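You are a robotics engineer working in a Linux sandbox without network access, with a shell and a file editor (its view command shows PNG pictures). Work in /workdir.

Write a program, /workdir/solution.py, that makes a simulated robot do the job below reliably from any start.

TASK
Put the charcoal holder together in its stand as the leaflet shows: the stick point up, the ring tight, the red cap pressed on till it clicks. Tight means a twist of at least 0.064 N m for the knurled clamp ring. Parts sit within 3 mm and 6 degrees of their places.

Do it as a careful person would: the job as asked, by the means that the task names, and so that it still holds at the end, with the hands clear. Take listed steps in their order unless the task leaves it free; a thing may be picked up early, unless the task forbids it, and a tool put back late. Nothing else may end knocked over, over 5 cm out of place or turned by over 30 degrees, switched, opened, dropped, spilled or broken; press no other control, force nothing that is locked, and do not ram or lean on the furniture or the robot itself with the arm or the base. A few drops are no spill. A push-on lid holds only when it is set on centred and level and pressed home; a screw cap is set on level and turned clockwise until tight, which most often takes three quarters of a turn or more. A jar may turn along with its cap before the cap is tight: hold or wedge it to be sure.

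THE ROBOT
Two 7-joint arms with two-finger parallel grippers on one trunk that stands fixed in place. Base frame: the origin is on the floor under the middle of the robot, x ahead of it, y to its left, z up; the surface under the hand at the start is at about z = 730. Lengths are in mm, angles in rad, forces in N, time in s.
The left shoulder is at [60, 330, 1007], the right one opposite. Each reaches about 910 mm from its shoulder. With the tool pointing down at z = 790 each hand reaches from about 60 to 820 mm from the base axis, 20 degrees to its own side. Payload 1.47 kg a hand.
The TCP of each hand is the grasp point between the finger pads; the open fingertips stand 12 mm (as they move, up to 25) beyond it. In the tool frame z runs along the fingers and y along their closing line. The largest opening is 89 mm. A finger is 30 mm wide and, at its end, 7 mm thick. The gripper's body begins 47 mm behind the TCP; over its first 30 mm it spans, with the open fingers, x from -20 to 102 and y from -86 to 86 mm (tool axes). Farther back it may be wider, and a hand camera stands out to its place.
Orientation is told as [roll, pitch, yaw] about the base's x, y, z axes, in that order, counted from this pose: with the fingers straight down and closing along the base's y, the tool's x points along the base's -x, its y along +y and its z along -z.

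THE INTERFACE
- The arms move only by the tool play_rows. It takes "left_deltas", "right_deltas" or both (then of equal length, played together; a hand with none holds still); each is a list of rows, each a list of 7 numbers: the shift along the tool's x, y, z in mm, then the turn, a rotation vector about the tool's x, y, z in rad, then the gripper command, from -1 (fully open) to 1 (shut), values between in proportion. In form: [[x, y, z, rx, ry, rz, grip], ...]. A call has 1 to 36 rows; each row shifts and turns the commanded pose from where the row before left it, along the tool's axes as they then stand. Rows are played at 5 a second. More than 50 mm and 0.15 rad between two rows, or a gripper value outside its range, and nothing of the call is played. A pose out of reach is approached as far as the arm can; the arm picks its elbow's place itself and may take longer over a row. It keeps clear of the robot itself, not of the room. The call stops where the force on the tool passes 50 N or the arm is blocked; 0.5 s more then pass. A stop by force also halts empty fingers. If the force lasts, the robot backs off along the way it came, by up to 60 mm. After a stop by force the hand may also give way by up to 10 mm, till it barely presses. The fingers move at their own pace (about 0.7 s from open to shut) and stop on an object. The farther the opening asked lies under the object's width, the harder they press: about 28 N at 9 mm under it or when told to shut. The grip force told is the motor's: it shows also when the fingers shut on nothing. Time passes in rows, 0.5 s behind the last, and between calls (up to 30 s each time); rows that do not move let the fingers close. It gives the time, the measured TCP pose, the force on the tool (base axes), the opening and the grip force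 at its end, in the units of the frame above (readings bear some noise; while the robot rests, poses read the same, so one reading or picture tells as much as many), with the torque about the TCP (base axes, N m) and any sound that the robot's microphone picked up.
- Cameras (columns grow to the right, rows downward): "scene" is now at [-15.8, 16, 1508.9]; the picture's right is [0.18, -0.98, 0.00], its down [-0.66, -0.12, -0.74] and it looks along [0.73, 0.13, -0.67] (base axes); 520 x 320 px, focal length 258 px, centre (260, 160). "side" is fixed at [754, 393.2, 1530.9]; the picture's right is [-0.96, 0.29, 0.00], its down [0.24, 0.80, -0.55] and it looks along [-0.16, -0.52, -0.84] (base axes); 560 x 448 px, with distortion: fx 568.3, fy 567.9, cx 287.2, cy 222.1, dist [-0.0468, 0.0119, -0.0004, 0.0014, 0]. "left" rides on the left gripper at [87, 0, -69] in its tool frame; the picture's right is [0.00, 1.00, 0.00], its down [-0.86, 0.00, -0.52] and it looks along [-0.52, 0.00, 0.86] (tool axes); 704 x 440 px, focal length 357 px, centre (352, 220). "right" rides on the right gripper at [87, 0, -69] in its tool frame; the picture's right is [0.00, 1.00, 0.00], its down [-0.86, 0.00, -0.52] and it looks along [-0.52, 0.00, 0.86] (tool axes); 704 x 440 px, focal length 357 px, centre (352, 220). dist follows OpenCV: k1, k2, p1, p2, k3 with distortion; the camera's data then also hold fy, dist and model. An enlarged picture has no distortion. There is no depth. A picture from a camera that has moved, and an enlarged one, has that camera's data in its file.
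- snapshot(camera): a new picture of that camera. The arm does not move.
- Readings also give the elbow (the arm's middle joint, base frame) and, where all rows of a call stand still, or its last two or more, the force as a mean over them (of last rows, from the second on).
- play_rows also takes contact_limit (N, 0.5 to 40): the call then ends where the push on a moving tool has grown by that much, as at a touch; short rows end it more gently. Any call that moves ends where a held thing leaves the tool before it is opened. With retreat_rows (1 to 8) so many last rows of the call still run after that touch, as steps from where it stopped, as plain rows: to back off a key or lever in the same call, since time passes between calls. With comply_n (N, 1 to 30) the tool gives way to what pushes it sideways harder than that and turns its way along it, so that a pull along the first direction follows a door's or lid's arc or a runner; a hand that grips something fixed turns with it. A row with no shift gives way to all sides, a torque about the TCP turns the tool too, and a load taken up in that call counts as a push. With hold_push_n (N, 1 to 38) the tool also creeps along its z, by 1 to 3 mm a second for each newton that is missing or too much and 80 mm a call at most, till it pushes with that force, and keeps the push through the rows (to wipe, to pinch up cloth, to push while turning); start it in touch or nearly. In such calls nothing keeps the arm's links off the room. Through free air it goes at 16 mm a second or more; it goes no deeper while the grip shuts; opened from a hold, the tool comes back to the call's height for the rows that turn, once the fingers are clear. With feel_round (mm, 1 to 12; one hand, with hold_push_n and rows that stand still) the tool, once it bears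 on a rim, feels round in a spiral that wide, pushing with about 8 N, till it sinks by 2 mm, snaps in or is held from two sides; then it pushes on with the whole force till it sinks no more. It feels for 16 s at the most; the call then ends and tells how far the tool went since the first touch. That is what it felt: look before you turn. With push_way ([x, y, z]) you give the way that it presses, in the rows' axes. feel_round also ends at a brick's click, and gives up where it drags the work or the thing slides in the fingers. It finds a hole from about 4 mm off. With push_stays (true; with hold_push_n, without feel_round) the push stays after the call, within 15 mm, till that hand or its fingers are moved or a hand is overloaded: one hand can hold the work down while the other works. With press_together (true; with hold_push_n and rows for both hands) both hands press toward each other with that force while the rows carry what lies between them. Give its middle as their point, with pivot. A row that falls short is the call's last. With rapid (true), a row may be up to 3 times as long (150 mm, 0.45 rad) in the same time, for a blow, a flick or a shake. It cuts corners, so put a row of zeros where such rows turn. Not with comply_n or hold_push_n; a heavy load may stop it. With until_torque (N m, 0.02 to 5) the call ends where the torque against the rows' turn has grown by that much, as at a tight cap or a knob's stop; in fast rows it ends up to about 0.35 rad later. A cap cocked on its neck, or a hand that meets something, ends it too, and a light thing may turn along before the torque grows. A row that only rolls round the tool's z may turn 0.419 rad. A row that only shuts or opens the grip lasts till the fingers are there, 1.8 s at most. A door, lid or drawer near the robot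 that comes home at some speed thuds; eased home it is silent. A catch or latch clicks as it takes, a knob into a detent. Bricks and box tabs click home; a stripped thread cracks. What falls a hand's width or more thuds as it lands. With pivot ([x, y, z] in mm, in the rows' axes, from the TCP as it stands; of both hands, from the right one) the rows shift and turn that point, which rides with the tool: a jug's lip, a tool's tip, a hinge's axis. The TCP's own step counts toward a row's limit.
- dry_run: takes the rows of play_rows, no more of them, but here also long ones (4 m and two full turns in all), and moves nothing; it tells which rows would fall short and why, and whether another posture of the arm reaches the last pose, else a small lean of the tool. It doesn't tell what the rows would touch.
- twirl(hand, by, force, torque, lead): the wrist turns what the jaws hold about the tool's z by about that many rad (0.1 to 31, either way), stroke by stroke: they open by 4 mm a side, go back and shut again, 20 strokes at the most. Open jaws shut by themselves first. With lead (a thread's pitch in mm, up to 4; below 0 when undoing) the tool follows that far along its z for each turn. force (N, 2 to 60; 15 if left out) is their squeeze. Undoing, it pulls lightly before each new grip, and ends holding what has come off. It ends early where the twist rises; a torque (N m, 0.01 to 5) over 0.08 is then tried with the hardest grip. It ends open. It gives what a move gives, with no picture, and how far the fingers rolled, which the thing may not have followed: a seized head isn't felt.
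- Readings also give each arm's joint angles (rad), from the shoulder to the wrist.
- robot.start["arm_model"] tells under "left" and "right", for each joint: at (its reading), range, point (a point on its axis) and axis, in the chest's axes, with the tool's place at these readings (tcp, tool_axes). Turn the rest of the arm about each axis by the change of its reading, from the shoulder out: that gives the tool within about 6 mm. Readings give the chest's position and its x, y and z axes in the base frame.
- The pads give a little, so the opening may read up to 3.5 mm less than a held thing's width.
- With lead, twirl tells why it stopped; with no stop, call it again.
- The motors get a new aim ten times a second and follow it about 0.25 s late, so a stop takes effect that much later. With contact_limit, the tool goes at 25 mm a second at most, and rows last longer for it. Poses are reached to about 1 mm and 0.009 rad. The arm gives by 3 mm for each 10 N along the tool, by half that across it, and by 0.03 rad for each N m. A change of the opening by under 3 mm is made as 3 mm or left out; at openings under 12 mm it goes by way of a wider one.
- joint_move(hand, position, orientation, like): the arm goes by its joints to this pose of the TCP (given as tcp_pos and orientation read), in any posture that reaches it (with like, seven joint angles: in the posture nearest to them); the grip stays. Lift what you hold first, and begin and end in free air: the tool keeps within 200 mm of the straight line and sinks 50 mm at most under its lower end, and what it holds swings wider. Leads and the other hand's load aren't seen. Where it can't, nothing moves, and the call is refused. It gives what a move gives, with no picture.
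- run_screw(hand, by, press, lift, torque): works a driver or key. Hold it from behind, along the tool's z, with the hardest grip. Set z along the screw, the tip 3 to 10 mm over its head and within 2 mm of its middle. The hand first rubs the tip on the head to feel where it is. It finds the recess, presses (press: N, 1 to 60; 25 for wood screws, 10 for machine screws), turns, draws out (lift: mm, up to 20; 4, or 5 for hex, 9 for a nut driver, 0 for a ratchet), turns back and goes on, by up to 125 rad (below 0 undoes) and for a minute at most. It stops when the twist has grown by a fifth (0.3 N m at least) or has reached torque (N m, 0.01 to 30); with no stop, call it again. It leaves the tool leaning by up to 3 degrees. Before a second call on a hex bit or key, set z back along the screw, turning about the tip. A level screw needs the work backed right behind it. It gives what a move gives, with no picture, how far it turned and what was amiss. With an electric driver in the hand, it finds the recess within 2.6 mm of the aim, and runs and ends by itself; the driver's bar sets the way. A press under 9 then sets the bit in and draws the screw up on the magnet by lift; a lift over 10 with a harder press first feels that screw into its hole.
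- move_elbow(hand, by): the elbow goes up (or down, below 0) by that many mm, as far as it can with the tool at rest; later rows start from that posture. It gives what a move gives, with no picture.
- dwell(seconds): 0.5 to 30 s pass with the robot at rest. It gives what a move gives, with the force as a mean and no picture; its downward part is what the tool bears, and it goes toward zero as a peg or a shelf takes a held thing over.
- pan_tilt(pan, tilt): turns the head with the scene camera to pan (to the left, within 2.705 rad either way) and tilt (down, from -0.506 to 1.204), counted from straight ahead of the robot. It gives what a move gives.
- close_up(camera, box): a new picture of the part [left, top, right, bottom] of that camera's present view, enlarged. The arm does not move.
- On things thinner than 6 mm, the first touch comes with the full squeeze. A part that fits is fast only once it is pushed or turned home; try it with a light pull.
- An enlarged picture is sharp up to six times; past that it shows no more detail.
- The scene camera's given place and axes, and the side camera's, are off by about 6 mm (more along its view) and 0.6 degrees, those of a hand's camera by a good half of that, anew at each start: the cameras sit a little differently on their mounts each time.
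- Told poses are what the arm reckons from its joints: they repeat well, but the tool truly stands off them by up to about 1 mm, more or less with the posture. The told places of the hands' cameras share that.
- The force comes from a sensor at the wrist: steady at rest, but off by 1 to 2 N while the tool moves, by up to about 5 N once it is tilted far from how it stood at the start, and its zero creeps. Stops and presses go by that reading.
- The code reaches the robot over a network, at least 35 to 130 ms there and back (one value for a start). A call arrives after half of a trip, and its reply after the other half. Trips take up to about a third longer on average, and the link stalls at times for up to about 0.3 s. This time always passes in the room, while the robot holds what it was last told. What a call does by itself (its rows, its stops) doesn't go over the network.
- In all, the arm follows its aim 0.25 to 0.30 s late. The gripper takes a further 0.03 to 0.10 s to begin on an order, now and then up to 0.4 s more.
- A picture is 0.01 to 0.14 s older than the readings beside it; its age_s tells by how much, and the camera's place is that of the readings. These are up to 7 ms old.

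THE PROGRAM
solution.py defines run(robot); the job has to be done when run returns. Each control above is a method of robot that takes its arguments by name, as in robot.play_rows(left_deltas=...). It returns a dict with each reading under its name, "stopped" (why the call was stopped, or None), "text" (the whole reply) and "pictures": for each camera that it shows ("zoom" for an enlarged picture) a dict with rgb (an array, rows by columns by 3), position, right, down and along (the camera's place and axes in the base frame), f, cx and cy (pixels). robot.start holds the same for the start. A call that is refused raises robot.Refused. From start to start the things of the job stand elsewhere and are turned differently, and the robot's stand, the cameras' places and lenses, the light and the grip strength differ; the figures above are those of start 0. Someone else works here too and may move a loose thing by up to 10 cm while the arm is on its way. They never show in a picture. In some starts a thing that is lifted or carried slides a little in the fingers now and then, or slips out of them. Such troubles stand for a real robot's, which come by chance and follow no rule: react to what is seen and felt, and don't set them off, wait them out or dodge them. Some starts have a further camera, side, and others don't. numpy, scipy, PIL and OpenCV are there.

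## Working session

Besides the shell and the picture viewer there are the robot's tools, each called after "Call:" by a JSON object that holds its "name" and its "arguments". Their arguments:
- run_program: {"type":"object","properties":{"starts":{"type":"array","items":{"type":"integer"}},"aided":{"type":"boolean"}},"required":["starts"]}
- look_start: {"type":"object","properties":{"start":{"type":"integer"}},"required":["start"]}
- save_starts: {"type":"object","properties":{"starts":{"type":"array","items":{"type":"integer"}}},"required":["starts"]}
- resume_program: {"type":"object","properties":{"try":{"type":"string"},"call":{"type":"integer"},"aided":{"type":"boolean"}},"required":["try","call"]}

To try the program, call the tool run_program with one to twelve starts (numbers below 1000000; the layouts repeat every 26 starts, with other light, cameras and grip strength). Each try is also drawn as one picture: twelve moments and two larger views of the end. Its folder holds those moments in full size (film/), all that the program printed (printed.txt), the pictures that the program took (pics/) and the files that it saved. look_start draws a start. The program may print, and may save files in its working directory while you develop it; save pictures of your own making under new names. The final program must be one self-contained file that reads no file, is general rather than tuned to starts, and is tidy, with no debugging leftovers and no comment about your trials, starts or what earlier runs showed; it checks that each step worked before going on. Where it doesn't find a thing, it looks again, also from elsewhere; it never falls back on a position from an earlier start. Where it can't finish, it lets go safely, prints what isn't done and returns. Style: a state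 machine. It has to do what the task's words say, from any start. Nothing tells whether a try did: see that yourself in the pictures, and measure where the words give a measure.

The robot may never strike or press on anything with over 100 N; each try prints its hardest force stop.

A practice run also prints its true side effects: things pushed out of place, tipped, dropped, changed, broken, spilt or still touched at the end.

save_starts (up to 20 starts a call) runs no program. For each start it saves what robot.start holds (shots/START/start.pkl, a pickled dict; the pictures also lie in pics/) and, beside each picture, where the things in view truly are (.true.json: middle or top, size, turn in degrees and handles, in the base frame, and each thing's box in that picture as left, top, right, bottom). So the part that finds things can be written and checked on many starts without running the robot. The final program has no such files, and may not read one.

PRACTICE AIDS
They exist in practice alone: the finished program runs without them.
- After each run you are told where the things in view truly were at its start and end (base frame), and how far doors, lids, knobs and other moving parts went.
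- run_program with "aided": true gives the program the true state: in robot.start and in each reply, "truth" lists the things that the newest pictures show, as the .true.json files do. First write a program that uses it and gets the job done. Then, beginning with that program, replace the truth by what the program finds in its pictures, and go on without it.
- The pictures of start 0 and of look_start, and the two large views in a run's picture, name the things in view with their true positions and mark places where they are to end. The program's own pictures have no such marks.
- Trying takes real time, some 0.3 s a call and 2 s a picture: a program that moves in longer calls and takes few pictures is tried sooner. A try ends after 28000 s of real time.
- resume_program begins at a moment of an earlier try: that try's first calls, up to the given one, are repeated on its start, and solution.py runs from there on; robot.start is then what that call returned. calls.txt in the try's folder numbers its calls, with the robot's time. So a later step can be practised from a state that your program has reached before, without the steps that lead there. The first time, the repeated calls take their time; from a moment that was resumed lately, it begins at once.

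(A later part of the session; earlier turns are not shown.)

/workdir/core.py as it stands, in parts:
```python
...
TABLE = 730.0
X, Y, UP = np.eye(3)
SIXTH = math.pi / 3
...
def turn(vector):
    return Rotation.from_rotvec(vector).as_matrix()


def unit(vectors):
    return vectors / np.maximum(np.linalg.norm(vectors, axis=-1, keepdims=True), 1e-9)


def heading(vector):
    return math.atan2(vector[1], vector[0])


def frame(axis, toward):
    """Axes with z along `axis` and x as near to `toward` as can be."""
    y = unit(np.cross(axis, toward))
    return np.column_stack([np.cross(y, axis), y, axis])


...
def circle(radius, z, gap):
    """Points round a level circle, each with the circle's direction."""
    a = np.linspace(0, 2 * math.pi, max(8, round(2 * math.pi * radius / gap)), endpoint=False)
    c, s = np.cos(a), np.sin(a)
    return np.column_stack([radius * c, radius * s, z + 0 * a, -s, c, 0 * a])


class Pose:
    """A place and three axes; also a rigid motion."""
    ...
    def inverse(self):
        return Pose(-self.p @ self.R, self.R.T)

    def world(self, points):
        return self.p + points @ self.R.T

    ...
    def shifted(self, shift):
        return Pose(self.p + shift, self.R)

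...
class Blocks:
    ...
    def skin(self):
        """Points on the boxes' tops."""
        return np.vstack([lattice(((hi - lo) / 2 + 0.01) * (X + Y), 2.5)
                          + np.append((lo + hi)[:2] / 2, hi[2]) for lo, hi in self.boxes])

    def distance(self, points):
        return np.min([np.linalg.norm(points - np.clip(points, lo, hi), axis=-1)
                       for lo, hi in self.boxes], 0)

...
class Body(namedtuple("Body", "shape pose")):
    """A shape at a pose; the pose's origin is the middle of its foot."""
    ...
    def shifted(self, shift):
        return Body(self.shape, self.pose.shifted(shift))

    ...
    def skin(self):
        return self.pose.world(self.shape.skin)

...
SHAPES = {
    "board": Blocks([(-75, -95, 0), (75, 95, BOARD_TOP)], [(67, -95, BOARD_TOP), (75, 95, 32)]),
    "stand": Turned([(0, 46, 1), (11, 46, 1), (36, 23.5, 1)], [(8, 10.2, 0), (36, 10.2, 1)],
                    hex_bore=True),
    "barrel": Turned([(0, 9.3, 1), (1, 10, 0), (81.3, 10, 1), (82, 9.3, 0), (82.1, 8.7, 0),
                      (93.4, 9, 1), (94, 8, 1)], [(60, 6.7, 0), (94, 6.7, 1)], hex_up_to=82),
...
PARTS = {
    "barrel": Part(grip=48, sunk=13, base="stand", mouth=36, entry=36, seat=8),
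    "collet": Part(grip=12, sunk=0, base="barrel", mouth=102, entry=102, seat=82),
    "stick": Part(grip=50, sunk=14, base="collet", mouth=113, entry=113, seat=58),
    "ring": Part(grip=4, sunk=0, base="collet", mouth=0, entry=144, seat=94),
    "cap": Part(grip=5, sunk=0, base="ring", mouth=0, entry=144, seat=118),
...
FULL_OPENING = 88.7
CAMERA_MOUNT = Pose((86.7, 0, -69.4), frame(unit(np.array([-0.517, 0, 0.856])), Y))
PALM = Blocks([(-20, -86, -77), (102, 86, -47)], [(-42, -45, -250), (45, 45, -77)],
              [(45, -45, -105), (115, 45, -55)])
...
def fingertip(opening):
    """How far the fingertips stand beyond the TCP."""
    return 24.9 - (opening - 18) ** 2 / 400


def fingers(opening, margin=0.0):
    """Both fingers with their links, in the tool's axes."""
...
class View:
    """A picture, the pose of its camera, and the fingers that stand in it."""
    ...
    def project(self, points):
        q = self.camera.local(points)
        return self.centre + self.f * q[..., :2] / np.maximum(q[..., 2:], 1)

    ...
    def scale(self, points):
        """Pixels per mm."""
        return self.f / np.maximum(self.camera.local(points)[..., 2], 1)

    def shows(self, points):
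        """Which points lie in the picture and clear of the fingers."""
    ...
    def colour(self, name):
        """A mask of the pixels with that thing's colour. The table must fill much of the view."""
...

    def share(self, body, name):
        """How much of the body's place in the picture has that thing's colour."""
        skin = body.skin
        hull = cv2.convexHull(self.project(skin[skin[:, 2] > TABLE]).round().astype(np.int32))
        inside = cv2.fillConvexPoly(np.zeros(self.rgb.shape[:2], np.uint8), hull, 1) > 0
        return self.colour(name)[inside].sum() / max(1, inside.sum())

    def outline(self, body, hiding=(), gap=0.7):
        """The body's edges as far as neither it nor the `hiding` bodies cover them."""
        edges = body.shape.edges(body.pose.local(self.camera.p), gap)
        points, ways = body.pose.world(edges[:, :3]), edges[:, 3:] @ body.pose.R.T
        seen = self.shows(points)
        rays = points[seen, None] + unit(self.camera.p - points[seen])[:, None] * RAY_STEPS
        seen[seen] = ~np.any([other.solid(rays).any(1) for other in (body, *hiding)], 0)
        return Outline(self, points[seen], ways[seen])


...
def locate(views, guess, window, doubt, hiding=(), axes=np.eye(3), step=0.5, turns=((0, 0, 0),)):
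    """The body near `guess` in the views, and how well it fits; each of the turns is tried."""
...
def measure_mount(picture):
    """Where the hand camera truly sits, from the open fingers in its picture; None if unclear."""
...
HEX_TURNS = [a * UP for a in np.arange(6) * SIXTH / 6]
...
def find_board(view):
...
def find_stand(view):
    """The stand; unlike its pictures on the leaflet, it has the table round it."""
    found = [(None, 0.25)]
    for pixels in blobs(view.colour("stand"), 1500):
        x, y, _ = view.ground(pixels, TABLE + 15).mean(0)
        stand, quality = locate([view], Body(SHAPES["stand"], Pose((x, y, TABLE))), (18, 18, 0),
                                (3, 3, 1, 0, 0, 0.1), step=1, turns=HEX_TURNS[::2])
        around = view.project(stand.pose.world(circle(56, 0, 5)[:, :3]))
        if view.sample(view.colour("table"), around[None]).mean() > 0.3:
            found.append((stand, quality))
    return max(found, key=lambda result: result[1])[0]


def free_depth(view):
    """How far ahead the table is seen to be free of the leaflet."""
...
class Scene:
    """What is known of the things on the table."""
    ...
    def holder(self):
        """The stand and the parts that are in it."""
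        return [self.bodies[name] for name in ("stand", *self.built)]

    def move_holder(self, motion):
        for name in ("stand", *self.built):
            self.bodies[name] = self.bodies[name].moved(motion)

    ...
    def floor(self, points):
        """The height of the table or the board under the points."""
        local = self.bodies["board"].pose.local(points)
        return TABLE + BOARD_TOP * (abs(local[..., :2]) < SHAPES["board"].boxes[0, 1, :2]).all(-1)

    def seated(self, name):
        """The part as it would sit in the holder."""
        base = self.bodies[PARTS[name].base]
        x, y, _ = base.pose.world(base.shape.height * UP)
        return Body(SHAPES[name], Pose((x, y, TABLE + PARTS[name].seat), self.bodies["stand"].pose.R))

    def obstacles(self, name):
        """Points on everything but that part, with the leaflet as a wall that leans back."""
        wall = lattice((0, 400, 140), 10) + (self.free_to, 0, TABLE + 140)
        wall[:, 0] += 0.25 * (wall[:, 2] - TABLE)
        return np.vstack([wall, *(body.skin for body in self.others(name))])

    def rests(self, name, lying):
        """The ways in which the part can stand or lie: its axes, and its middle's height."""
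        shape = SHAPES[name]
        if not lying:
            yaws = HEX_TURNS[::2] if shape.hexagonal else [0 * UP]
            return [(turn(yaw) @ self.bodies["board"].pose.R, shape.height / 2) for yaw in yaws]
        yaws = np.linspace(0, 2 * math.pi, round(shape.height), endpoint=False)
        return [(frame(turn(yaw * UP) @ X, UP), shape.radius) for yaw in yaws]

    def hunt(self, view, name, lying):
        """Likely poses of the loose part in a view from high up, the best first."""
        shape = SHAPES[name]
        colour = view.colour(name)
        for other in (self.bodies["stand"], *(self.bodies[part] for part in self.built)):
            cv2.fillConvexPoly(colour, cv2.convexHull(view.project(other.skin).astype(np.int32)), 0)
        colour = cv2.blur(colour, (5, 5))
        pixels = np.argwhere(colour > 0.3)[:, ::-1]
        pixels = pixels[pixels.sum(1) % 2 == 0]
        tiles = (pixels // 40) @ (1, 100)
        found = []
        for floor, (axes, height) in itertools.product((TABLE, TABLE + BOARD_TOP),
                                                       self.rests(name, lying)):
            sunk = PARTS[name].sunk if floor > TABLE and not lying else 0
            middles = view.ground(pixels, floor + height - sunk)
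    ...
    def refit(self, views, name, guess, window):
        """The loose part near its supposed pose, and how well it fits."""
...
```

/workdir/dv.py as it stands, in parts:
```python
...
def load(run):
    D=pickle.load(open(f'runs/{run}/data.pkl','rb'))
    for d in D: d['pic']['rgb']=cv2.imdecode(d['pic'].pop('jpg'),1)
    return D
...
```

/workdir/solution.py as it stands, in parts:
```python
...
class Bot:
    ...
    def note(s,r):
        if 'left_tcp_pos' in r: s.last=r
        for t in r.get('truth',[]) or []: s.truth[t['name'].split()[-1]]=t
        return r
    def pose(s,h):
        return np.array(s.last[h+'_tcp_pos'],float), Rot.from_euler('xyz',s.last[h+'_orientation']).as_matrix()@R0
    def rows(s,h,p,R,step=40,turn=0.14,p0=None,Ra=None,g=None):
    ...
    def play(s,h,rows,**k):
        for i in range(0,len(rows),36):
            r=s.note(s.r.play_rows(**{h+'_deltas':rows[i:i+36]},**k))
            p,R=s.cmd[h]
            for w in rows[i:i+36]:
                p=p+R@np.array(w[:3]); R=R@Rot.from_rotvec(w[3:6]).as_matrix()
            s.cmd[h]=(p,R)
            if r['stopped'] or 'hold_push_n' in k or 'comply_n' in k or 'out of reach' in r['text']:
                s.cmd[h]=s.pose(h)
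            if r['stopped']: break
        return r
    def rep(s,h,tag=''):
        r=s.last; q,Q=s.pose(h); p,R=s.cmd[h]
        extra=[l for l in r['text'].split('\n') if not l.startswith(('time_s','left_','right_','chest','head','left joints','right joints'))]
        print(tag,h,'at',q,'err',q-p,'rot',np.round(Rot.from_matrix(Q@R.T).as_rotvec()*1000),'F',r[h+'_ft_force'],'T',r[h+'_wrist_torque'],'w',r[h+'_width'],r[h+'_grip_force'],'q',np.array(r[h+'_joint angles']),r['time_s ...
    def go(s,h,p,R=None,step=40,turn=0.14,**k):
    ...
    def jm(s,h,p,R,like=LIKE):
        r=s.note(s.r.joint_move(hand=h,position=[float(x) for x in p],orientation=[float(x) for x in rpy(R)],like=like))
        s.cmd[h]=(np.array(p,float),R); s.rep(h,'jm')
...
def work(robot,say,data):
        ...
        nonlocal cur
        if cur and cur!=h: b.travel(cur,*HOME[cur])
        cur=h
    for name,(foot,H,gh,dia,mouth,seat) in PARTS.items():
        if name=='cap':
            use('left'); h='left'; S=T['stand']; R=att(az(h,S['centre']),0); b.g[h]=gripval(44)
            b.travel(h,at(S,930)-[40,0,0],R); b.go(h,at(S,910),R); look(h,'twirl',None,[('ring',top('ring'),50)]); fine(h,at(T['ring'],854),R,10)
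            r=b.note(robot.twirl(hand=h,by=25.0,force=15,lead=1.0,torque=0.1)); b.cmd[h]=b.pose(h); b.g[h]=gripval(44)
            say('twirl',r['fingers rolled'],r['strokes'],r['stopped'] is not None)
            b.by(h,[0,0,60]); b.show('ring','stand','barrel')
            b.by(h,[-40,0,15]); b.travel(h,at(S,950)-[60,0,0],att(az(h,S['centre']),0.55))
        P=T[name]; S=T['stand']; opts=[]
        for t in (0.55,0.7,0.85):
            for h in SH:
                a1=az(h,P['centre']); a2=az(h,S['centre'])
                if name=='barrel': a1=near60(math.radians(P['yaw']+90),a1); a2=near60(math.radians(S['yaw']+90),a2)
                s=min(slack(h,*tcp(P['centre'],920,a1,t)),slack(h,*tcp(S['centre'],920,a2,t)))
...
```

View /workdir/tmp/s.png

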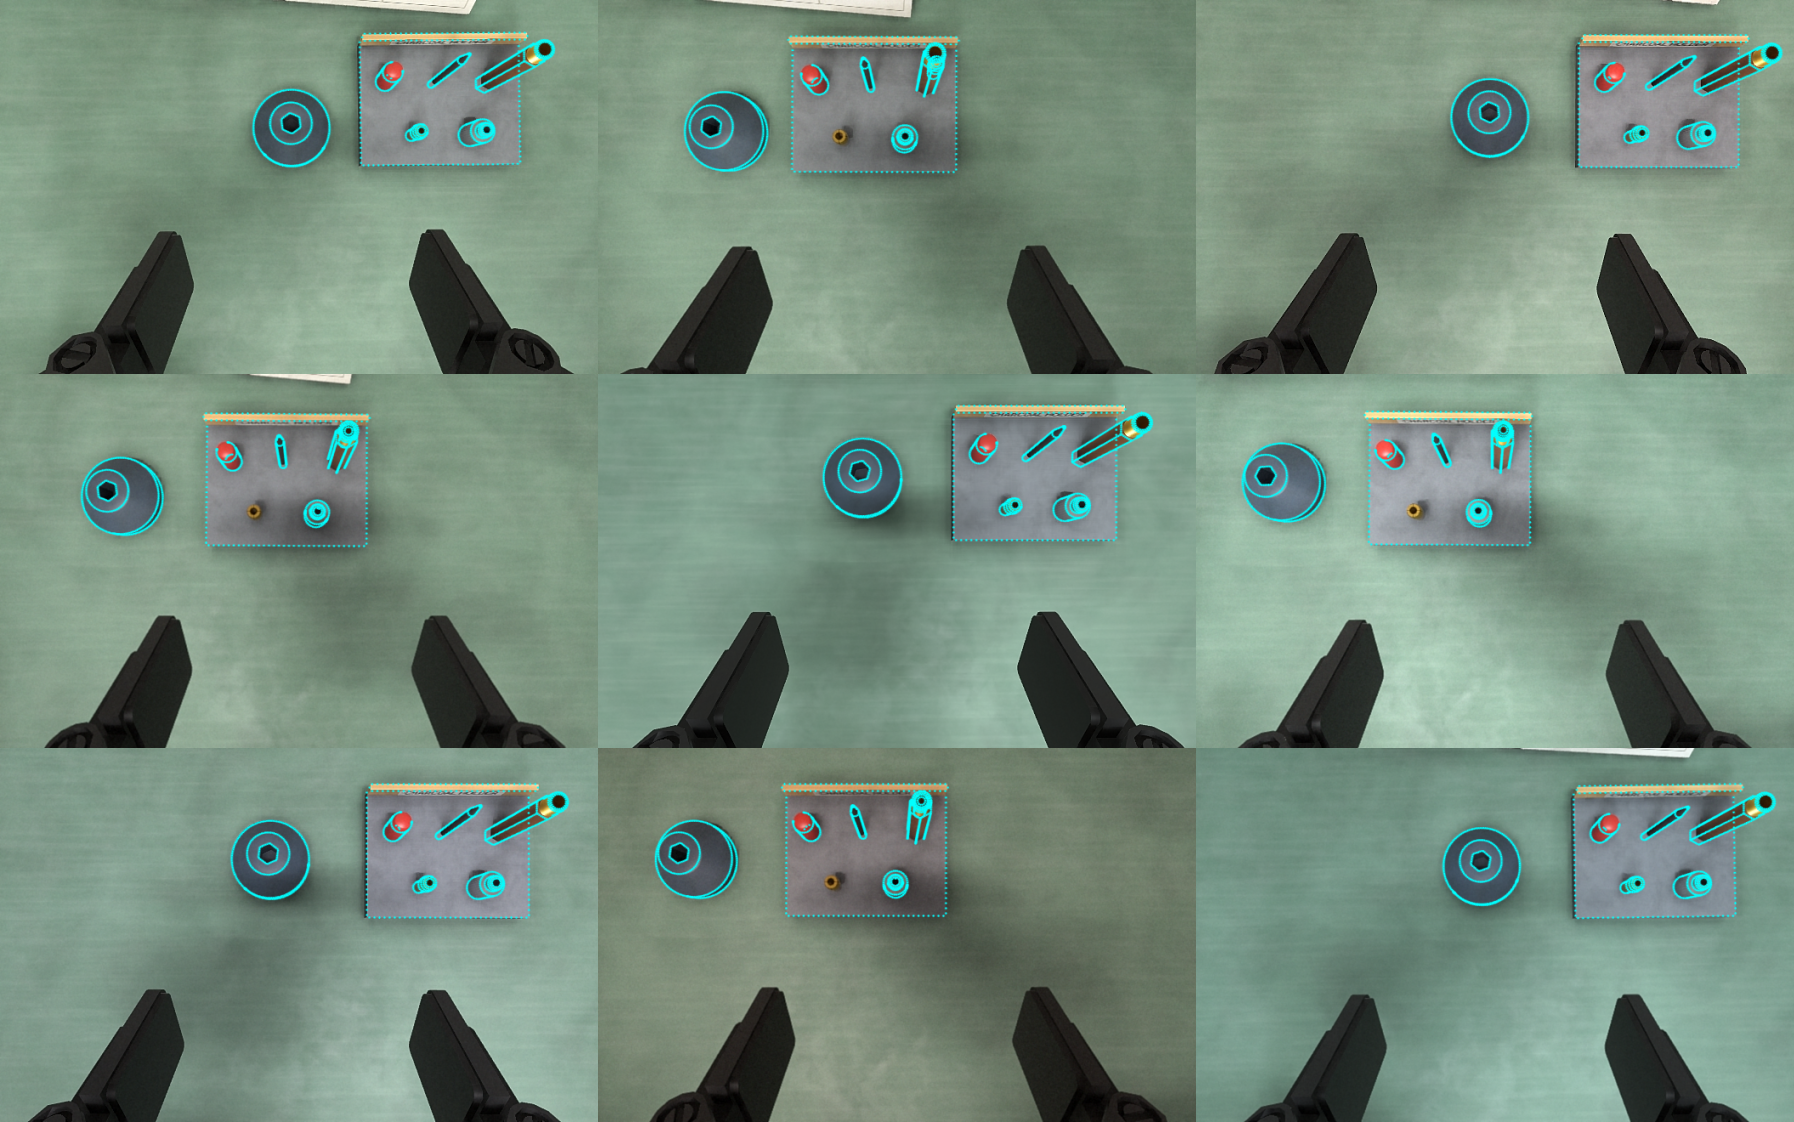

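```bash
cd /workdir && python - <<'EOF'
s=open('src/c_scene.py').read()
s=s.replace("""        for other in (self.bodies["stand"], *(self.bodies[part] for part in self.built)):
            cv2.fillConvexPoly(colour, cv2.convexHull(view.project(other.skin).astype(np.int32)), 0)
""","""        for other in self.bodies.keys() - {name, "board"}:
            colour[view.patch(self.bodies[other])] = 0
""")
s=s.replace("yaws = HEX_TURNS[::2] if shape.hexagonal","yaws = HEX_TURNS if shape.hexagonal")
s=s.replace("(3, 3, 1, 0, 0, 0.1), step=1, turns=HEX_TURNS[::2])","(3, 3, 1, 0, 0, 0.3), step=1, turns=HEX_TURNS)")
open('src/c_scene.py','w').write(s)
s=open('src/b_vision.py').read()
a=s.index("    def share("); b=s.index("    def outline(")
s=s[:a]+'''    def patch(self, body):
        """A mask of the pixels that the body covers."""
        hull = cv2.convexHull(self.project(body.skin).round().astype(np.int32))
        return cv2.fillConvexPoly(np.zeros(self.rgb.shape[:2], np.uint8), hull, 1) > 0

    def share(self, body, name):
        """How much of the body's place in the picture has that thing's colour."""
        patch = self.patch(body)
        return self.colour(name)[patch].sum() / max(1, patch.sum())

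'''+s[b:]
open('src/b_vision.py','w').write(s)
EOF
cat > src/d_arms.py <<'EOF'
# ------------------------------------------------------------------------------------ the arms

TOOL_AT_ZERO = np.diag([-1.0, 1.0, -1.0])


def attitude(azimuth, tilt):
    """Tool axes with the fingers down, tilted toward `azimuth`, and the camera on that side."""
    return turn(azimuth * UP) @ turn(-tilt * Y) @ np.diag([1.0, -1.0, -1.0])


class Link:
    """The robot, with its newest readings and all that it has heard."""

    def __init__(self, robot):
        self.robot, self.readings, self.sounds = robot, dict(robot.start), []

    def call(self, control, **arguments):
        reply = getattr(self.robot, control)(**arguments)
        self.readings.update(reply)
        if reply.get("heard"):
            self.sounds.append(str(reply["heard"]))
        return reply


class Chain:
    """The joints of one arm."""

    def __init__(self, start, side):
        model = start["arm_model"][side]
        chest = Pose(start["chest position"], np.array(start["chest axes"]).T)
        self.at, self.limits = np.array(model["at"]), np.array(model["range"]) + (0.15, -0.15)
        self.points = chest.world(np.array(model["point"]))
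        self.axes = unit(np.array(model["axis"])) @ chest.R.T
        self.tool = chest @ Pose(model["tcp"], np.array(model["tool_axes"]).T)
        self.shoulder, self.sign = self.points[0], (1 if side == "right" else -1)

    def forward(self, angles):
        """The tool's pose, and how it moves (mm, and 200 times rad) with each joint."""
        motion, points, axes = Pose(), [], []
        for point, axis, Q in zip(self.points, self.axes,
                                  turn(self.axes * (angles - self.at)[:, None])):
            points.append(motion.world(point))
            axes.append(motion.R @ axis)
            motion = motion @ Pose(point - Q @ point, Q)
        tool = motion @ self.tool
        return tool, np.vstack([np.cross(axes, tool.p - points).T, 200 * np.transpose(axes)])

    def solve(self, pose):
        """Joint angles for the pose with the elbow up and the arm untwisted, or None."""
        angles = np.array([self.sign * heading(pose.p - self.shoulder), 0.5, 0, 1.7, 0, 0.6, 0])
        twists = np.array([0, 0, 1, 0, 1, 0, 0])
        ease = 1 - 0.4 * twists
        for k in range(60):
            tool, slopes = self.forward(angles)
            miss = np.append(pose.p - tool.p,
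                             200 * Rotation.from_matrix(pose.R @ tool.R.T).as_rotvec())
            if k > 15 and np.linalg.norm(miss) < 0.1:
                return angles
            untwist = -0.3 * angles * twists * (k < 15)
            eased = slopes * ease
            step = untwist + ease * (eased.T @ np.linalg.solve(eased @ eased.T + 25 * np.eye(6),
                                                               miss - slopes @ untwist))
            angles = np.clip(angles + step * 0.3 / max(0.3, abs(step).max()), *self.limits.T)
        return None


class Arm:
    """One arm with its gripper and its camera."""

    def __init__(self, link, side):
        self.link, self.side = link, side
        self.chain = Chain(link.robot.start, side)
        self.home = Pose((600, -440 * self.chain.sign, 1000), attitude(-0.2 * self.chain.sign, 0.45))
        self.mount, self.aim, self.grip = CAMERA_MOUNT, self.pose, -1.0

    def reading(self, name):
        return np.array(self.link.readings[f"{self.side}_{name}"], float)

    @property
    def pose(self):
        turned = Rotation.from_euler("xyz", self.reading("orientation")).as_matrix()
        return Pose(self.reading("tcp_pos"), turned @ TOOL_AT_ZERO)

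    @property
    def opening(self):
        return float(self.reading("width"))

    def azimuth(self, point):
        return heading(point - self.chain.shoulder)

    def play(self, rows, **limits):
        """Plays rows of shifts and turns; tells whether they ran to their end."""
        for k in range(0, len(rows), 36):
            some = [[*map(float, row), self.grip] for row in rows[k:k + 36]]
            if self.link.call("play_rows", **{f"{self.side}_deltas": some}, **limits)["stopped"]:
                self.aim = self.pose
                return False
            for row in some:
                self.aim = self.aim @ Pose(row[:3], turn(row[3:6]))
        return True

    def move(self, goal, step=30.0, **limits):
        """Goes straight to the pose, by `step` a row; tells whether nothing stopped it."""
        if np.linalg.norm(self.pose.p - self.aim.p) > 2:
            self.aim = self.pose
        way = self.aim.inverse() @ goal
        swing = Rotation.from_matrix(way.R).as_rotvec()
        n = math.ceil(max(np.linalg.norm(way.p) / step, np.linalg.norm(swing) / 0.12, 1))
        rows = [np.append(way.p @ turn(swing * k / n), swing) / n for k in range(n)]
        return self.play(rows, **limits)

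    def shift(self, shift, step=30.0, **limits):
        return self.move(self.aim.shifted(shift), step, **limits)

    def rise(self, z):
        """Goes straight up till the TCP is at least so high."""
        return self.pose.p[2] > z - 2 or self.shift((z - self.aim.p[2]) * UP)

    def settle(self, goal, point, **limits):
        """Goes to the pose and corrects till that point of the tool is where it should be."""
        free = self.move(goal, 10, **limits)
        for _ in range(4):
            miss = goal.world(point) - self.pose.world(point)
            if not free or np.linalg.norm(miss * (1, 1, 0.4)) < 0.3:
                break
            free = self.shift(0.7 * miss)
        return free

    def travel(self, goal):
        """Goes by the joints to a pose in free air; tells whether it got there."""
        angles = self.chain.solve(goal)
        if angles is None:
            return False
        orientation = Rotation.from_matrix(goal.R @ TOOL_AT_ZERO).as_euler("xyz")
        try:
            reply = self.link.call("joint_move", hand=self.side, position=goal.p.tolist(),
                                   orientation=orientation.tolist(), like=angles.tolist())
        except self.link.robot.Refused:
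            return self.move(goal, contact_limit=8) and np.linalg.norm(self.pose.p - goal.p) < 5
        self.aim = self.pose if reply["stopped"] else goal
        return not reply["stopped"]

    def open(self, opening):
        """Sets the opening; 0 shuts the fingers on what is between them."""
        self.grip = max(-1.0, 1 - 2 * opening / FULL_OPENING)
        self.play([np.zeros(6)])

    def rest(self, seconds=0.5):
        """Lets the arm come to rest; gives the force on the tool."""
        self.link.call("dwell", seconds=seconds)
        return self.reading("ft_force")

    def view(self, picture):
        return View(picture, self.pose @ self.mount, Body(fingers(self.opening, 0.7), self.pose))

    def snapshot(self):
        self.rest()
        return self.link.call("snapshot", camera=self.side)["pictures"][self.side]

    def look(self):
        return self.view(self.snapshot())

    def zoom(self, points, margin):
        """An enlarged view that takes in the points and `margin` mm round them."""
        wide = self.view(self.link.robot.start["pictures"][self.side])
        pixels = wide.project(points)
        pad = margin * wide.scale(points).mean()
        low, high = pixels.min(0) - pad, pixels.max(0) + pad
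        half = wide.size / 2 * np.clip(((high - low) / wide.size).max(), 1 / 6, 1)
        middle = np.clip((low + high) / 2, half, wide.size - half)
        box = np.concatenate([middle - half, middle + half]).round().astype(int).tolist()
        return self.view(self.link.call("close_up", camera=self.side, box=box)["pictures"]["zoom"])


# ------------------------------------------------------------------------------------ planning

# hold: the part's pose in the tool's axes; place: the tool's pose with the part in its seat.
Grasp = namedtuple("Grasp", "arm opening hold place")


def clearance(tool, opening, points, for_fingers):
    """The least gap between the hand and the points; the fingers mind only `for_fingers`."""
    local = tool.local(points)
    near = np.linalg.norm(local, axis=1) < 100
    lowest = min(tool.world(np.array(list(itertools.product(*box.T))))[:, 2].min()
                 for box in PALM.boxes)
    return min(PALM.distance(local).min(), lowest - TABLE,
               fingers(opening).distance(local[near & for_fingers]).min(initial=99))


def pose_cost(arm, tool, opening, points, for_fingers):
    """How bad it is to come down from above to this pose of the tool; infinite if it can't be."""
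    gap = min(clearance(tool.shifted(up * UP), opening, points, for_fingers) for up in (0, 15, 40))
    if gap < 1:
        return math.inf
    postures = [arm.chain.solve(tool.shifted(up * UP)) for up in (0, 950 - tool.p[2])]
    if any(angles is None for angles in postures):
        return math.inf
    elbow = min(angles[3] for angles in postures)
    return 0.3 * max(0, 7 - gap) + 3 * max(0, 1.05 - elbow)


def ways_to_grip(scene, name, arm):
    """Poses of the tool on the loose part, each with its tilt against the part and a cost."""
    body, part = scene.bodies[name], PARTS[name]
    axis, radius, grip = body.pose.axis, body.shape.radius, part.grip
    if body.upright:
        if np.linalg.norm((body.middle - scene.bodies["stand"].middle)[:2]) < 10:
            grip = max(grip, TABLE + part.mouth + 3 - body.pose.p[2])
        straight = arm.azimuth(body.middle)
        offs = np.array([0, -0.35, 0.35, -0.7, 0.7])
        if body.shape.hexagonal:
            offs = (heading(body.pose.R @ Y) - straight) % SIXTH - np.array([0, SIXTH])
        ways = [(turn((straight + off) * UP) @ X, tilt, 0, abs(off) + 3 * (tilt - 0.55))
                for tilt in (0.55, 0.7, 0.85) for off in offs]
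    else:
        ways = [(turn(roll * axis) @ -UP, math.pi / 2 + lean, radius - 1.5,
                 4 * (abs(roll) + abs(lean)))
                for lean in (0, -0.15, 0.15) for roll in (0, -0.15, 0.15, -0.3, 0.3)]
    for toward, tilt, inset, cost in ways:
        axes = frame(axis, toward) @ attitude(0, tilt)
        corner = np.array([-15, 0, fingertip(2 * radius) - inset])
        tool = Pose(body.pose.world(grip * UP) - axes @ corner, axes)
        if not body.upright:
            lowest = lowest_finger(tool, 2 * radius + 8)
            short = max(0, body.middle[2] - radius + 1 - lowest)
            if short > inset - 1.5:
                continue
            tool = tool.shifted(short * UP)
        yield tool, cost


def lowest_finger(tool, opening):
    """The height of the fingertips' lowest corner."""
    corners = itertools.product((-15, 15), (-opening / 2 - 7, opening / 2 + 7), [fingertip(opening)])
    return tool.world(np.array(list(corners)))[:, 2].min()


def best_placing(scene, name, arm, hold):
    """The best pose of the tool for setting the held part into the holder, with its cost."""
    seat = scene.seated(name).pose
    lift = max(0, TABLE + PARTS[name].mouth + 3 - lowest_finger(seat @ hold.inverse(), 20))
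    points = scene.obstacles(name)
    off_holder = np.linalg.norm((points - seat.p)[:, :2], axis=1) > 47
    best = (math.inf, None)
    for spin in np.arange(0, 6, 1 if SHAPES[name].hexagonal else 1 / 3) * SIXTH:
        tool = seat.turned(spin * UP, seat.p).shifted(lift * UP) @ hold.inverse()
        off = abs(math.remainder(heading(tool.axis) - arm.azimuth(seat.p), 2 * math.pi))
        if off < min(1.2, best[0]):
            cost = off + pose_cost(arm, tool, 2 * SHAPES[name].radius + 20, points, off_holder)
            best = min(best, (cost, tool), key=lambda option: option[0])
    return best


def plan_grasp(scene, name, arms):
    """The best way for either hand to take the loose part and set it in; None if there is none."""
    body, points = scene.bodies[name], scene.obstacles(name)
    beside = (points[:, 2] > max(body.skin[:, 2].min(), scene.floor(body.middle)) + 2)
    if body.upright:
        beside &= np.linalg.norm((points - body.middle)[:, :2], axis=1) > 14
    options = [(cost + extra, arm, tool, 2 * body.shape.radius + play)
               for arm in arms for tool, cost in ways_to_grip(scene, name, arm)
               for play, extra in ((20, 0), (12, 0.5), (7, 1.5))]
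    best = (math.inf, None)
    for cost, arm, tool, opening in sorted(options, key=lambda option: option[0]):
        if cost < best[0]:
            cost += pose_cost(arm, tool, opening, points, beside)
        if cost < best[0]:
            hold = tool.inverse() @ body.pose
            placing, place = best_placing(scene, name, arm, hold)
            if cost + placing < best[0]:
                best = (cost + placing, Grasp(arm, opening, hold, place))
    return best[1]


EOF
cat > src/e_job.py <<'EOF'
# --------------------------------------------------------------------------- the state machine

class State(enum.Enum):
    PREPARE = enum.auto()    # measure where the hand cameras sit
    SURVEY = enum.auto()     # find the things from high up
    APPROACH = enum.auto()   # come down over the next part, looking at it on the way
    GRASP = enum.auto()      # take it and lift it
    CARRY = enum.auto()      # bring it before the holder
    AIM = enum.auto()        # measure it in the fingers, and the place that it goes to
    INSERT = enum.auto()     # feel it into place and let go
    CHECK = enum.auto()      # see that it sits as it should
    TIGHTEN = enum.auto()    # screw the ring tight
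    PRESS = enum.auto()      # press the cap till it clicks
    CLEAR = enum.auto()      # put down what is held, and take the hands away
    END = enum.auto()


LOOKOUTS = [(580, 0), (660, 140), (660, -140), (440, 0), (540, 330), (540, -330)]
PROBES = [(0, 0), (1.3, 0), (-1.3, 0), (0, 1.3), (0, -1.3), (2.6, 0), (-2.6, 0)]
MOST_VISITS = 12
FITS = 0.45
TIGHT_TORQUE = 0.1


class Job:
    """Each state is the method of its name, which gives the next state."""

    def __init__(self, robot):
        self.link = Link(robot)
        self.arms = [Arm(self.link, side) for side in ("left", "right")]
        self.arm = self.arms[0]
        self.scene = Scene()
        self.grasp_plan = self.taken_at = self.goal = self.trouble = None
        self.failed_looks = 0
        self.tight = self.clicked = False

    def run(self):
        state, visits = State.PREPARE, Counter()
        while state is not State.END:
            visits[state, self.part] += 1
            if visits[state, self.part] > MOST_VISITS:
                state = self.give_up(f"'{state.name.lower()}' keeps failing for the {self.part}")
            try:
                state = getattr(self, state.name.lower())()
            except self.link.robot.Refused as refusal:
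                state = State.END if state is State.CLEAR else self.give_up(f"refused: {refusal}")
        self.report()

    def report(self):
        missing = [f"the {name} is not in place" for name in PARTS if name not in self.scene.built]
        missing += ["the ring is not tight"] * (not self.tight)
        missing += ["the cap has not clicked"] * (not self.clicked)
        if missing or self.trouble:
            print(f"Not done: {'; '.join(missing) or 'the last check'} ({self.trouble}).")
        else:
            print("Done: the holder is put together, the ring tight, the cap clicked on.")

    # ---- helpers

    @property
    def part(self):
        """The next part to put in; the cap once all are in."""
        return next((name for name in PARTS if name not in self.scene.built), "cap")

    def give_up(self, trouble):
        self.trouble = trouble
        return State.CLEAR

    def again(self, trouble, state=State.SURVEY):
        print(f"{self.part}: {trouble}")
        return state

    def safe_height(self):
        """A height of the TCP at which an empty hand is clear of all things."""
        return self.scene.top() + 80 if self.scene.bodies else self.arm.pose.p[2]

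    def go(self, arm, pose):
        """Takes an empty hand over the things to the pose, and the other one out of its way."""
        self.arm.rise(self.safe_height())
        if arm is not self.arm:
            self.arm.travel(self.arm.home)
            self.arm = arm
        return arm.travel(pose)

    def holds(self):
        return abs(self.arm.opening - 2 * SHAPES[self.part].radius) < 4.5 and self.arm.grip == 1

    def lost(self):
        self.taken_at = None
        self.scene.bodies.pop(self.part, None)
        self.arm.open(2 * SHAPES[self.part].radius + 12)
        self.arm.rise(self.safe_height())
        self.arm.rest(4)
        return self.again("it has left the fingers")

    def find_loose(self, view, name):
        """The part as it stands or lies in the wide view; the next one is confirmed enlarged."""
        for lying in (False, True):
            guesses = self.scene.hunt(view, name, lying)
            if guesses and name != self.part:
                return guesses[0]
            for _ in range(2):
                if not guesses:
                    break
                close = self.arm.zoom(guesses[0].skin, 12)
                here = [np.linalg.norm(guess.middle - guesses[0].middle) < 12 for guess in guesses]
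                fits = [self.scene.refit([close], name, guess, 4)
                        for guess in itertools.compress(guesses, here)]
                body, quality = max(fits, key=lambda fit: fit[1])
                if quality > FITS:
                    return body
                guesses = [guess for guess, near in zip(guesses, here) if not near]
        return None

    def find_holder(self, view):
        """Finds the stand in a wide view, and with it the parts that are in it."""
        stand = find_stand(view)
        if stand and self.scene.built:
            self.scene.move_holder(Pose(stand.pose.p - self.scene.bodies["stand"].pose.p))
        elif stand:
            self.scene.bodies["stand"] = stand
        return stand is not None

    def sight_holder(self, name):
        """Measures where that piece of the holder is now; tells whether it was seen."""
        guess = self.scene.bodies[name]
        close = self.arm.zoom(guess.skin[guess.skin[:, 2] > guess.skin[:, 2].max() - 12], 10)
        hiding = [body for body in self.scene.holder() if body is not guess]
        spin = 0.3 if guess.shape.hexagonal else 0
        turns = HEX_TURNS if guess.shape.hexagonal else [0 * UP]
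        body, quality = locate([close], guess, (6, 6, 0), (3, 3, 0.5, 0, 0, spin), hiding,
                               turns=turns)
        if quality > FITS:
            self.scene.move_holder(Pose(body.pose.p - guess.pose.p))
            self.scene.bodies[name] = body
        return quality > FITS

    def sight_held(self):
        """The held part's pose, or None if it is not seen between the fingers."""
        tool = self.arm.pose
        guess = Body(SHAPES[self.part], tool @ self.grasp_plan.hold)
        close = self.arm.zoom(np.vstack([guess.skin, guess.skin - 12 * UP]), 6)
        axes = frame(guess.pose.axis, tool.axis)
        spin = 0.05 if guess.shape.hexagonal else 0
        steady = locate([close], guess, (1.5, 1, 0), (1, 1, 1, 0.003, 0.02, spin), axes=axes)
        slid = locate([close], guess, (7, 1, 22), (3, 1, 4, 0.003, 0.05, spin), axes=axes, step=0.7,
                      turns=[a * axes[:, 1] for a in (0, -0.1, 0.1, -0.2, 0.2)])
        slid = locate([close], slid[0], (1, 0, 1), (3, 1, 4, 0.003, 0.05, spin), axes=axes)
        body, quality = slid if slid[1] > steady[1] + 0.08 else steady
        return body.pose if quality > FITS else None

    def over_holder(self, top):
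        """The arm, and the steepest attitude, with which a hand can work over the holder."""
        for tilt, arm in itertools.product((0, 0.15, 0.3, 0.45, 0.6), self.arms):
            axes = attitude(arm.azimuth(top), tilt)
            if arm.chain.solve(Pose(top + 60 * UP, axes)) is not None:
                return arm, axes, tilt
        return None, None, None

    # ---- states

    def prepare(self):
        for arm in self.arms:
            arm.open(FULL_OPENING)
            for shift in ((0, 0, 0), (-100, 0, 0), (-60, 120 * arm.chain.sign, -40)):
                mount = arm.travel(arm.home.shifted(shift)) and measure_mount(arm.snapshot())
                if mount:
                    arm.mount = mount
                    break
            else:
                return self.give_up(f"the {arm.side} camera does not show its fingers")
        return State.SURVEY

    def survey(self):
        scene = self.scene
        if self.failed_looks >= len(LOOKOUTS):
            return self.give_up(f"the {self.part}, the stand or the board is nowhere to be seen")
        x, y = LOOKOUTS[self.failed_looks]
        self.failed_looks += 1
        arm = self.arm if y == 0 else self.arms[y < 0]
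        if not self.go(arm, Pose((x, y, 1010), attitude(0, 0.55))):
            return State.SURVEY
        arm.open(FULL_OPENING)
        view = arm.look()
        board = find_board(view)
        if board:
            scene.bodies["board"] = board
        if scene.free_to is None or x >= LOOKOUTS[0][0]:
            scene.free_to = free_depth(view) or scene.free_to
        self.find_holder(view)
        if not {"stand", "board"} <= scene.bodies.keys():
            return self.again("the stand or the board is not in sight")
        loose = [name for name in PARTS if name not in scene.built]
        if not loose:
            return State.CHECK
        known = {name: scene.bodies.pop(name, None) for name in loose}
        for name in loose:
            body = self.find_loose(view, name)
            if not body and name != self.part and known[name]:
                body = None if view.shows(known[name].skin).all() else known[name]
            if body:
                scene.bodies[name] = body
        if self.part not in scene.bodies:
            return self.again("not in sight", State.CHECK if self.grasp_plan else State.SURVEY)
        self.failed_looks = 0
        return State.APPROACH

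    def approach(self):
        scene, name = self.scene, self.part
        if name not in scene.bodies:
            return State.SURVEY
        self.grasp_plan = plan = plan_grasp(scene, name, self.arms)
        if plan is None:
            return self.give_up(f"no hand can get at the {name} as it lies")
        body = scene.bodies[name]
        tool = body.pose @ plan.hold.inverse()
        if not self.go(plan.arm, tool.shifted((self.safe_height() - tool.p[2]) * UP)):
            return self.again("the way to it is barred")
        self.arm.open(plan.opening)
        for window in (7, 3):
            self.arm.rest()
            body, quality = scene.refit([self.arm.zoom(body.skin, window + 4)], name, body, window)
            if quality < FITS:
                return self.again("it is not where it was")
            scene.bodies[name] = body
            tool = body.pose @ plan.hold.inverse()
            above = (body.skin[:, 2].max() + 10 - lowest_finger(tool, plan.opening)) * UP
            if not self.arm.settle(tool.shifted(above), plan.hold.p, contact_limit=6):
                return self.again("the hand met something")
        return State.GRASP

    def grasp(self):
        arm, plan, body = self.arm, self.grasp_plan, self.scene.bodies[self.part]
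        tool = body.pose @ plan.hold.inverse()
        down = (tool.p[2] - arm.pose.p[2]) * UP
        if body.upright:
            arm.shift(down, 5, contact_limit=5)
        else:
            arm.shift(down + 4 * UP, 4, contact_limit=4)
            if not arm.shift(-6 * UP, 0.7, contact_limit=2):
                arm.shift(1.2 * UP)
        if arm.pose.p[2] > tool.p[2] + 4:
            return self.again("the fingers met something")
        self.taken_at = arm.pose
        arm.open(0)
        if not self.holds():
            return self.lost()
        closing = Pose((0, -plan.hold.p[1], 0))
        self.grasp_plan = plan._replace(hold=closing @ Pose(arm.pose.local(body.pose.p), plan.hold.R))
        arm.shift(20 * UP, 5)
        return State.CARRY

    def carry(self):
        scene, name, arm, hold = self.scene, self.part, self.arm, self.grasp_plan.hold
        if not self.holds():
            return self.lost()
        _, place = best_placing(scene, name, arm, hold)
        if place is None:
            return self.give_up(f"the holder is out of reach with the {name}")
        held = Body(SHAPES[name], arm.pose @ hold)
        height = scene.top(name) + 20
        ahead = unit(place.axis * (1, 1, 0))
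        before = place.shifted(-50 * ahead)
        if place.axis[2] > -0.4:
            before = before.shifted(65 * arm.chain.sign * np.cross(ahead, UP))
        swing = 0 if held.upright else 50
        foot = (before @ hold).p[2]
        free = arm.rise(arm.pose.p[2] + height + swing - held.skin[:, 2].min())
        free = free and arm.travel(before.shifted((height + swing - foot) * UP))
        free = free and arm.move(before.shifted((TABLE + PARTS[name].entry + 20 - foot) * UP), 10,
                                 contact_limit=5)
        arm.rest()
        if not self.holds():
            return self.lost()
        return State.AIM if free else self.again("stopped on the way", State.CARRY)

    def aim(self):
        scene, name, arm = self.scene, self.part, self.arm
        held = self.sight_held()
        if held:
            self.grasp_plan = self.grasp_plan._replace(hold=arm.pose.inverse() @ held)
        else:
            print(f"{name}: not made out in the fingers, going by feel")
            held = arm.pose @ self.grasp_plan.hold
        if not self.sight_holder(PARTS[name].base):
            arm.rise(1010)
            self.find_holder(arm.look())
            return self.again("the holder is not where it was", State.CARRY)
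        seat = scene.seated(name).pose
        axes = frame(UP, held.R @ X)
        if SHAPES[name].hexagonal:
            axes = turn(math.remainder(heading(seat.R @ X) - heading(axes @ X), SIXTH) * UP) @ axes
        self.goal = Pose(seat.p, axes)
        return State.INSERT

    def insert(self):
        name, arm, hold = self.part, self.arm, self.grasp_plan.hold
        part, home = PARTS[name], self.goal @ hold.inverse()
        lift = max(-3, TABLE + part.mouth + 3 - lowest_finger(home, arm.opening))
        hover = part.entry + 4 - part.seat
        ahead = frame(UP, home.axis)

        def over_seat():
            return arm.pose.world(hold.p)[2] - self.goal.p[2]

        arm.move(home.shifted(over_seat() * UP), 20)
        for probe in PROBES:
            arm.settle(home.shifted(ahead @ (*probe, 0) + hover * UP), hold.p, contact_limit=4)
            unloaded = arm.rest()
            for _ in range(5):
                arm.shift((lift - over_seat()) * UP, 1.2, contact_limit=3)
                if not self.holds():
                    return self.lost()
                if over_seat() < max(lift, 0) + 3.5:
                    self.let_go()
                    return State.CHECK
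                sideways = (arm.rest() - unloaded) * (1, 1, 0)
                print("  blocked", name, probe, round(over_seat() - hover + 4, 1), (sideways @ ahead).round(1), arm.reading("ft_force")[2] - unloaded[2])
                if np.linalg.norm(sideways) < 0.6:
                    break
                arm.shift(0.5 * unit(sideways) + UP)
            arm.shift(max(0, hover - over_seat()) * UP, 3)
        return self.again("it does not go in", State.CARRY)

    def let_go(self):
        self.arm.open(self.arm.opening + 18)
        self.taken_at = None
        self.arm.shift(15 * UP, 5)
        self.scene.bodies[self.part] = self.scene.seated(self.part)

    def check(self):
        scene, name = self.scene, self.part
        guess = scene.seated(name)
        top = guess.pose.world(guess.shape.height * UP)
        views = []
        for back in (0, 90):
            for arm in sorted(self.arms, key=lambda arm: arm is not self.arm):
                axes = attitude(arm.azimuth(top), 0.6)
                pose = Pose(top + 75 * UP - back * unit(axes[:, 2] * (1, 1, 0)), axes)
                if arm.chain.solve(pose) is not None and self.go(arm, pose):
                    arm.open(60)
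                    arm.rest()
                    views.append(arm.zoom(np.vstack([guess.skin, top + 15 * UP]), 6))
                    break
        hiding = [body for body in scene.holder() if body.shape is not guess.shape]
        turns = HEX_TURNS if guess.shape.hexagonal else [0 * UP]
        body, quality = locate(views, guess.shifted(8 * UP), (3, 3, 11), (2, 2, 3, 0.01, 0.01, 0.1),
                               hiding, turns=turns)
        proud = body.pose.p[2] - guess.pose.p[2]
        print("  check", name, round(proud, 1), round(quality, 2))
        if quality < FITS or proud < -3:
            scene.bodies.pop(name, None)
            return self.again("not seen in the holder")
        scene.bodies[name] = body
        self.failed_looks = 0
        if proud > 3:
            return self.again("it stands too high", State.APPROACH)
        if name not in scene.built:
            scene.built.append(name)
        if name == "ring":
            return State.TIGHTEN
        if name == "cap":
            return State.CLEAR if self.clicked else State.PRESS
        return State.APPROACH

    def come_over(self, name, opening):
        """Brings a hand over that part of the holder and measures it; gives the hand's tilt."""
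        body = self.scene.bodies[name]
        top = body.pose.world(body.shape.height * UP)
        arm, axes, tilt = self.over_holder(top)
        if arm is None or not self.go(arm, Pose(top + 60 * UP, axes)):
            return None
        arm.open(opening)
        arm.rest()
        return tilt if self.sight_holder(name) else None

    def tighten(self):
        tilt = self.come_over("ring", 44)
        if tilt is None:
            return self.give_up("ring not seen")
        arm, ring = self.arm, self.scene.bodies["ring"]
        tool = Pose(ring.pose.p + 30 * UP, arm.aim.R)
        arm.settle(tool.shifted(40 * UP), np.zeros(3))
        arm.settle(tool, np.zeros(3), contact_limit=5)
        for _ in range(3):
            reply = self.link.call("twirl", hand=arm.side, by=25.0, force=15, lead=1.0,
                                   torque=TIGHT_TORQUE)
            print("  twirl", reply["fingers rolled"], reply["stopped"])
            if reply["stopped"]:
                break
        arm.aim = arm.pose
        arm.open(44)
        self.tight = "torque" in (reply["stopped"] or "")
        self.scene.bodies["ring"] = ring.shifted(-3 * UP)
        return State.APPROACH

    def press(self):
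        tilt = self.come_over("cap", 44)
        if tilt is None:
            return self.give_up("cap not seen")
        arm, cap = self.arm, self.scene.bodies["cap"]
        arm.open(0)
        point = np.array([-14 if tilt else 0, 0, fingertip(0)])
        tool = Pose(cap.pose.world(cap.shape.height * UP) - arm.aim.R @ point, arm.aim.R)
        arm.settle(tool.shifted(5 * UP), point, contact_limit=5)
        unloaded = arm.rest()[2]
        heard = len(self.link.sounds)
        arm.shift(-10 * UP, 1, contact_limit=3)
        for _ in range(40):
            push = arm.reading("ft_force")[2] - unloaded
            if len(self.link.sounds) > heard or push > 46:
                break
            arm.play([np.append(-1.5 * UP @ arm.aim.R, (0, 0, 0))])
        print("  press", _, push, self.link.sounds, arm.reading("ft_force"))
        self.clicked = any("snap" in sound or "click" in sound for sound in self.link.sounds)
        arm.play([np.append(5 * UP @ arm.aim.R, (0, 0, 0))] * 6)
        arm.aim = arm.pose
        return State.CHECK

    def clear(self):
        arm = self.arm
        if self.taken_at and self.holds():
            arm.rise(self.safe_height() + 60)
            arm.travel(self.taken_at.shifted((arm.pose.p[2] - self.taken_at.p[2]) * UP))
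            arm.move(self.taken_at, 4, contact_limit=3)
            arm.open(self.grasp_plan.opening)
        self.go(arm, arm.home)
        return State.END


def run(robot):
    Job(robot).run()
EOF
cat > src/z_dev.py <<'EOF'


# ======================= development harness (not part of the final program)
import sys, pickle, time, traceback, contextlib
np.set_printoptions(precision=1, suppress=True, linewidth=200)
DEV = dict(drop=None)
class Rec:
    def __init__(s, robot):
        s._r=robot; s.start=robot.start; s.Refused=robot.Refused; s.truth={}; s.log=open('log.txt','w'); s.n=0; s.last=dict(robot.start); s.note(robot.start); s.hook=None
    def note(s,r):
        for t in r.get('truth',[]) or []: s.truth[t['name'].split()[-1]]=t
    def __getattr__(s,name):
        f=getattr(s._r,name)
        def call(**k):
            if s.hook: k=s.hook(name,k) or k
            r=f(**k); s.n+=1; s.note(r); s.last.update(r)
            h=k.get('hand') or k.get('camera') or ('left' if 'left_deltas' in k else 'right' if 'right_deltas' in k else None)
            o=f"{s.n} {name} "+' '.join(f"{a}={len(b) if 'deltas' in a else b}" for a,b in k.items() if a not in('like','position','orientation'))
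            if h and h+'_tcp_pos' in r: o+=f" -> {r[h+'_tcp_pos']} F{r[h+'_ft_force']} T{r[h+'_wrist_torque']} w{r[h+'_width']}/{r[h+'_grip_force']} q{np.array(r[h+'_joint angles'])} t{r['time_s']}"
            if r.get('stopped') or r.get('heard'): o+=f" STOP {r.get('stopped')} HEARD {r.get('heard')}"
            if 'out of reach' in r.get('text',''): o+=' OUT-OF-REACH'
            print(o,file=s.log,flush=True); return r
        return call
class Tee:
    def __init__(s,*f): s.f=f
    def write(s,t):
        for f in s.f: f.write(t)
    def flush(s): pass
def run(robot):
    rec=Rec(robot); fits=[]; g=globals(); loc=g['locate']; t0=time.time()
    def logged(views,guess,window,doubt,hiding=(),*a,**k):
        b,q=loc(views,guess,window,doubt,hiding,*a,**k)
        if views and views[0].f>400:
            n=[m for m in SHAPES if SHAPES[m] is b.shape][0]; t=rec.truth.get(n)
            print(f"   FIT {n} q={q:.2f} moved={b.pose.p-guess.pose.p} mid={b.middle} tilt={math.degrees(math.acos(min(1,b.pose.axis[2]))):.1f}",
                  f"err={b.middle-t['centre']} true_tilt={t['tilt']}" if t else '',file=rec.log)
            for v in views:
                im=v.rgb.copy()
                for x,y in v.project(v.outline(b,hiding,1.5).points): cv2.circle(im,(int(x*16),int(y*16)),16,(0,255,255),-1,cv2.LINE_AA,4)
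                cv2.putText(im,f"{rec.n} {job.now} {n} {q:.2f}",(4,24),0,0.8,(255,255,0),2); fits.append(cv2.resize(im,None,fx=.5,fy=.5,interpolation=cv2.INTER_AREA))
        return b,q
    g['locate']=logged
    job=Job(rec); job.now=''
    for st in State:
        n=st.name.lower()
        if hasattr(job,n):
            def wrap(f=getattr(job,n),n=n):
                job.now=n; print('==',n,job.part,job.arm.side,round(time.time()-t0),file=rec.log); r=f()
                if n=='approach' and job.grasp_plan: p=job.grasp_plan; print('   PLAN',p.arm.side,p.opening,'tilt',round(math.acos(-p.place.axis[2]),2),file=rec.log)
                return r
            setattr(job,n,wrap)
    if 'setup' in g: g['setup'](job,rec)
    try:
        with contextlib.redirect_stdout(Tee(sys.stdout,rec.log)): job.run()
    except Exception: traceback.print_exc(file=sys.stdout)
    finally:
        g['locate']=loc; print('real',round(time.time()-t0),'calls',rec.n,'sim',rec.last['time_s'])
        for k in range(0,len(fits),30):
            F=fits[k:k+30]; M=np.zeros((220*((len(F)+4)//5),352*5,3),np.uint8)
            for i,im in enumerate(F): M[i//5*220:i//5*220+im.shape[0],i%5*352:i%5*352+im.shape[1]]=im[:220,:352]
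            cv2.imwrite(f'fits{k//30}.jpg',M[...,::-1])
EOF
cat > build.sh <<'EOF'
#!/bin/sh
# build.sh [dev [extra.py]]
cd /workdir; cat src/[a-e]_*.py > core.py
if [ "$1" = dev ]; then cat core.py src/z_dev.py $2 > solution.py; else cp core.py solution.py; fi
python -c "import ast;ast.parse(open('solution.py').read())"
EOF
./build.sh dev; cat > t11.py <<'EOF'
import core as C, pickle, json, math, time, numpy as np
np.set_printoptions(precision=2,suppress=True,linewidth=170)
class R: pass
def setup(i):
    r=R(); r.start=pickle.load(open(f'shots/{i}/start.pkl','rb')); T=json.load(open(f'shots/{i}/pics/000_scene.true.json')); T=T['things'] if isinstance(T,dict) else T
    T={t['name'].split()[-1]:t for t in T}; S=C.Scene(); L=C.Link(r); arms=[C.Arm(L,s) for s in ('left','right')]
    for n in C.SHAPES:
        t=T[n]; S.bodies[n]=C.Body(C.SHAPES[n],C.Pose([*t['centre'][:2],t['foot_top_z'][0]],C.turn(math.radians(t['yaw']+90*(n=='board'))*C.UP)))
    S.free_to=min(832,T['leaflet']['centre'][0]-108)
    return S,arms
if __name__=='__main__':
  for i in range(13):
    S,arms=setup(i); o=[]; t=time.time()
    for n in C.PARTS:
        g=C.plan_grasp(S,n,arms)
        if g is None: o.append(n+' NONE')
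        else:
            tool=S.bodies[n].pose@g.hold.inverse()
            o.append(f"{n[:3]} {g.arm.side[0]} t{math.acos(-tool.axis[2]):.2f} o{g.opening:.0f} a{C.heading(tool.axis)-g.arm.azimuth(tool.p):+.1f}/{C.heading(g.place.axis)-g.arm.azimuth(g.place.p):+.1f}")
        S.bodies[n]=S.seated(n); S.built.append(n)
    print(i,*o,round(time.time()-t,1),sep=' | ')
EOF
python t11.py
```

```text
Traceback (most recent call last):
  File "/workdir/t11.py", line 13, in <module>
    S,arms=setup(i); o=[]; t=time.time()
           ~~~~~^^^
  File "/workdir/t11.py", line 9, in setup
    S.free_to=min(832,T['leaflet']['centre'][0]-108)
                      ~^^^^^^^^^^^
KeyError: 'leaflet'
```

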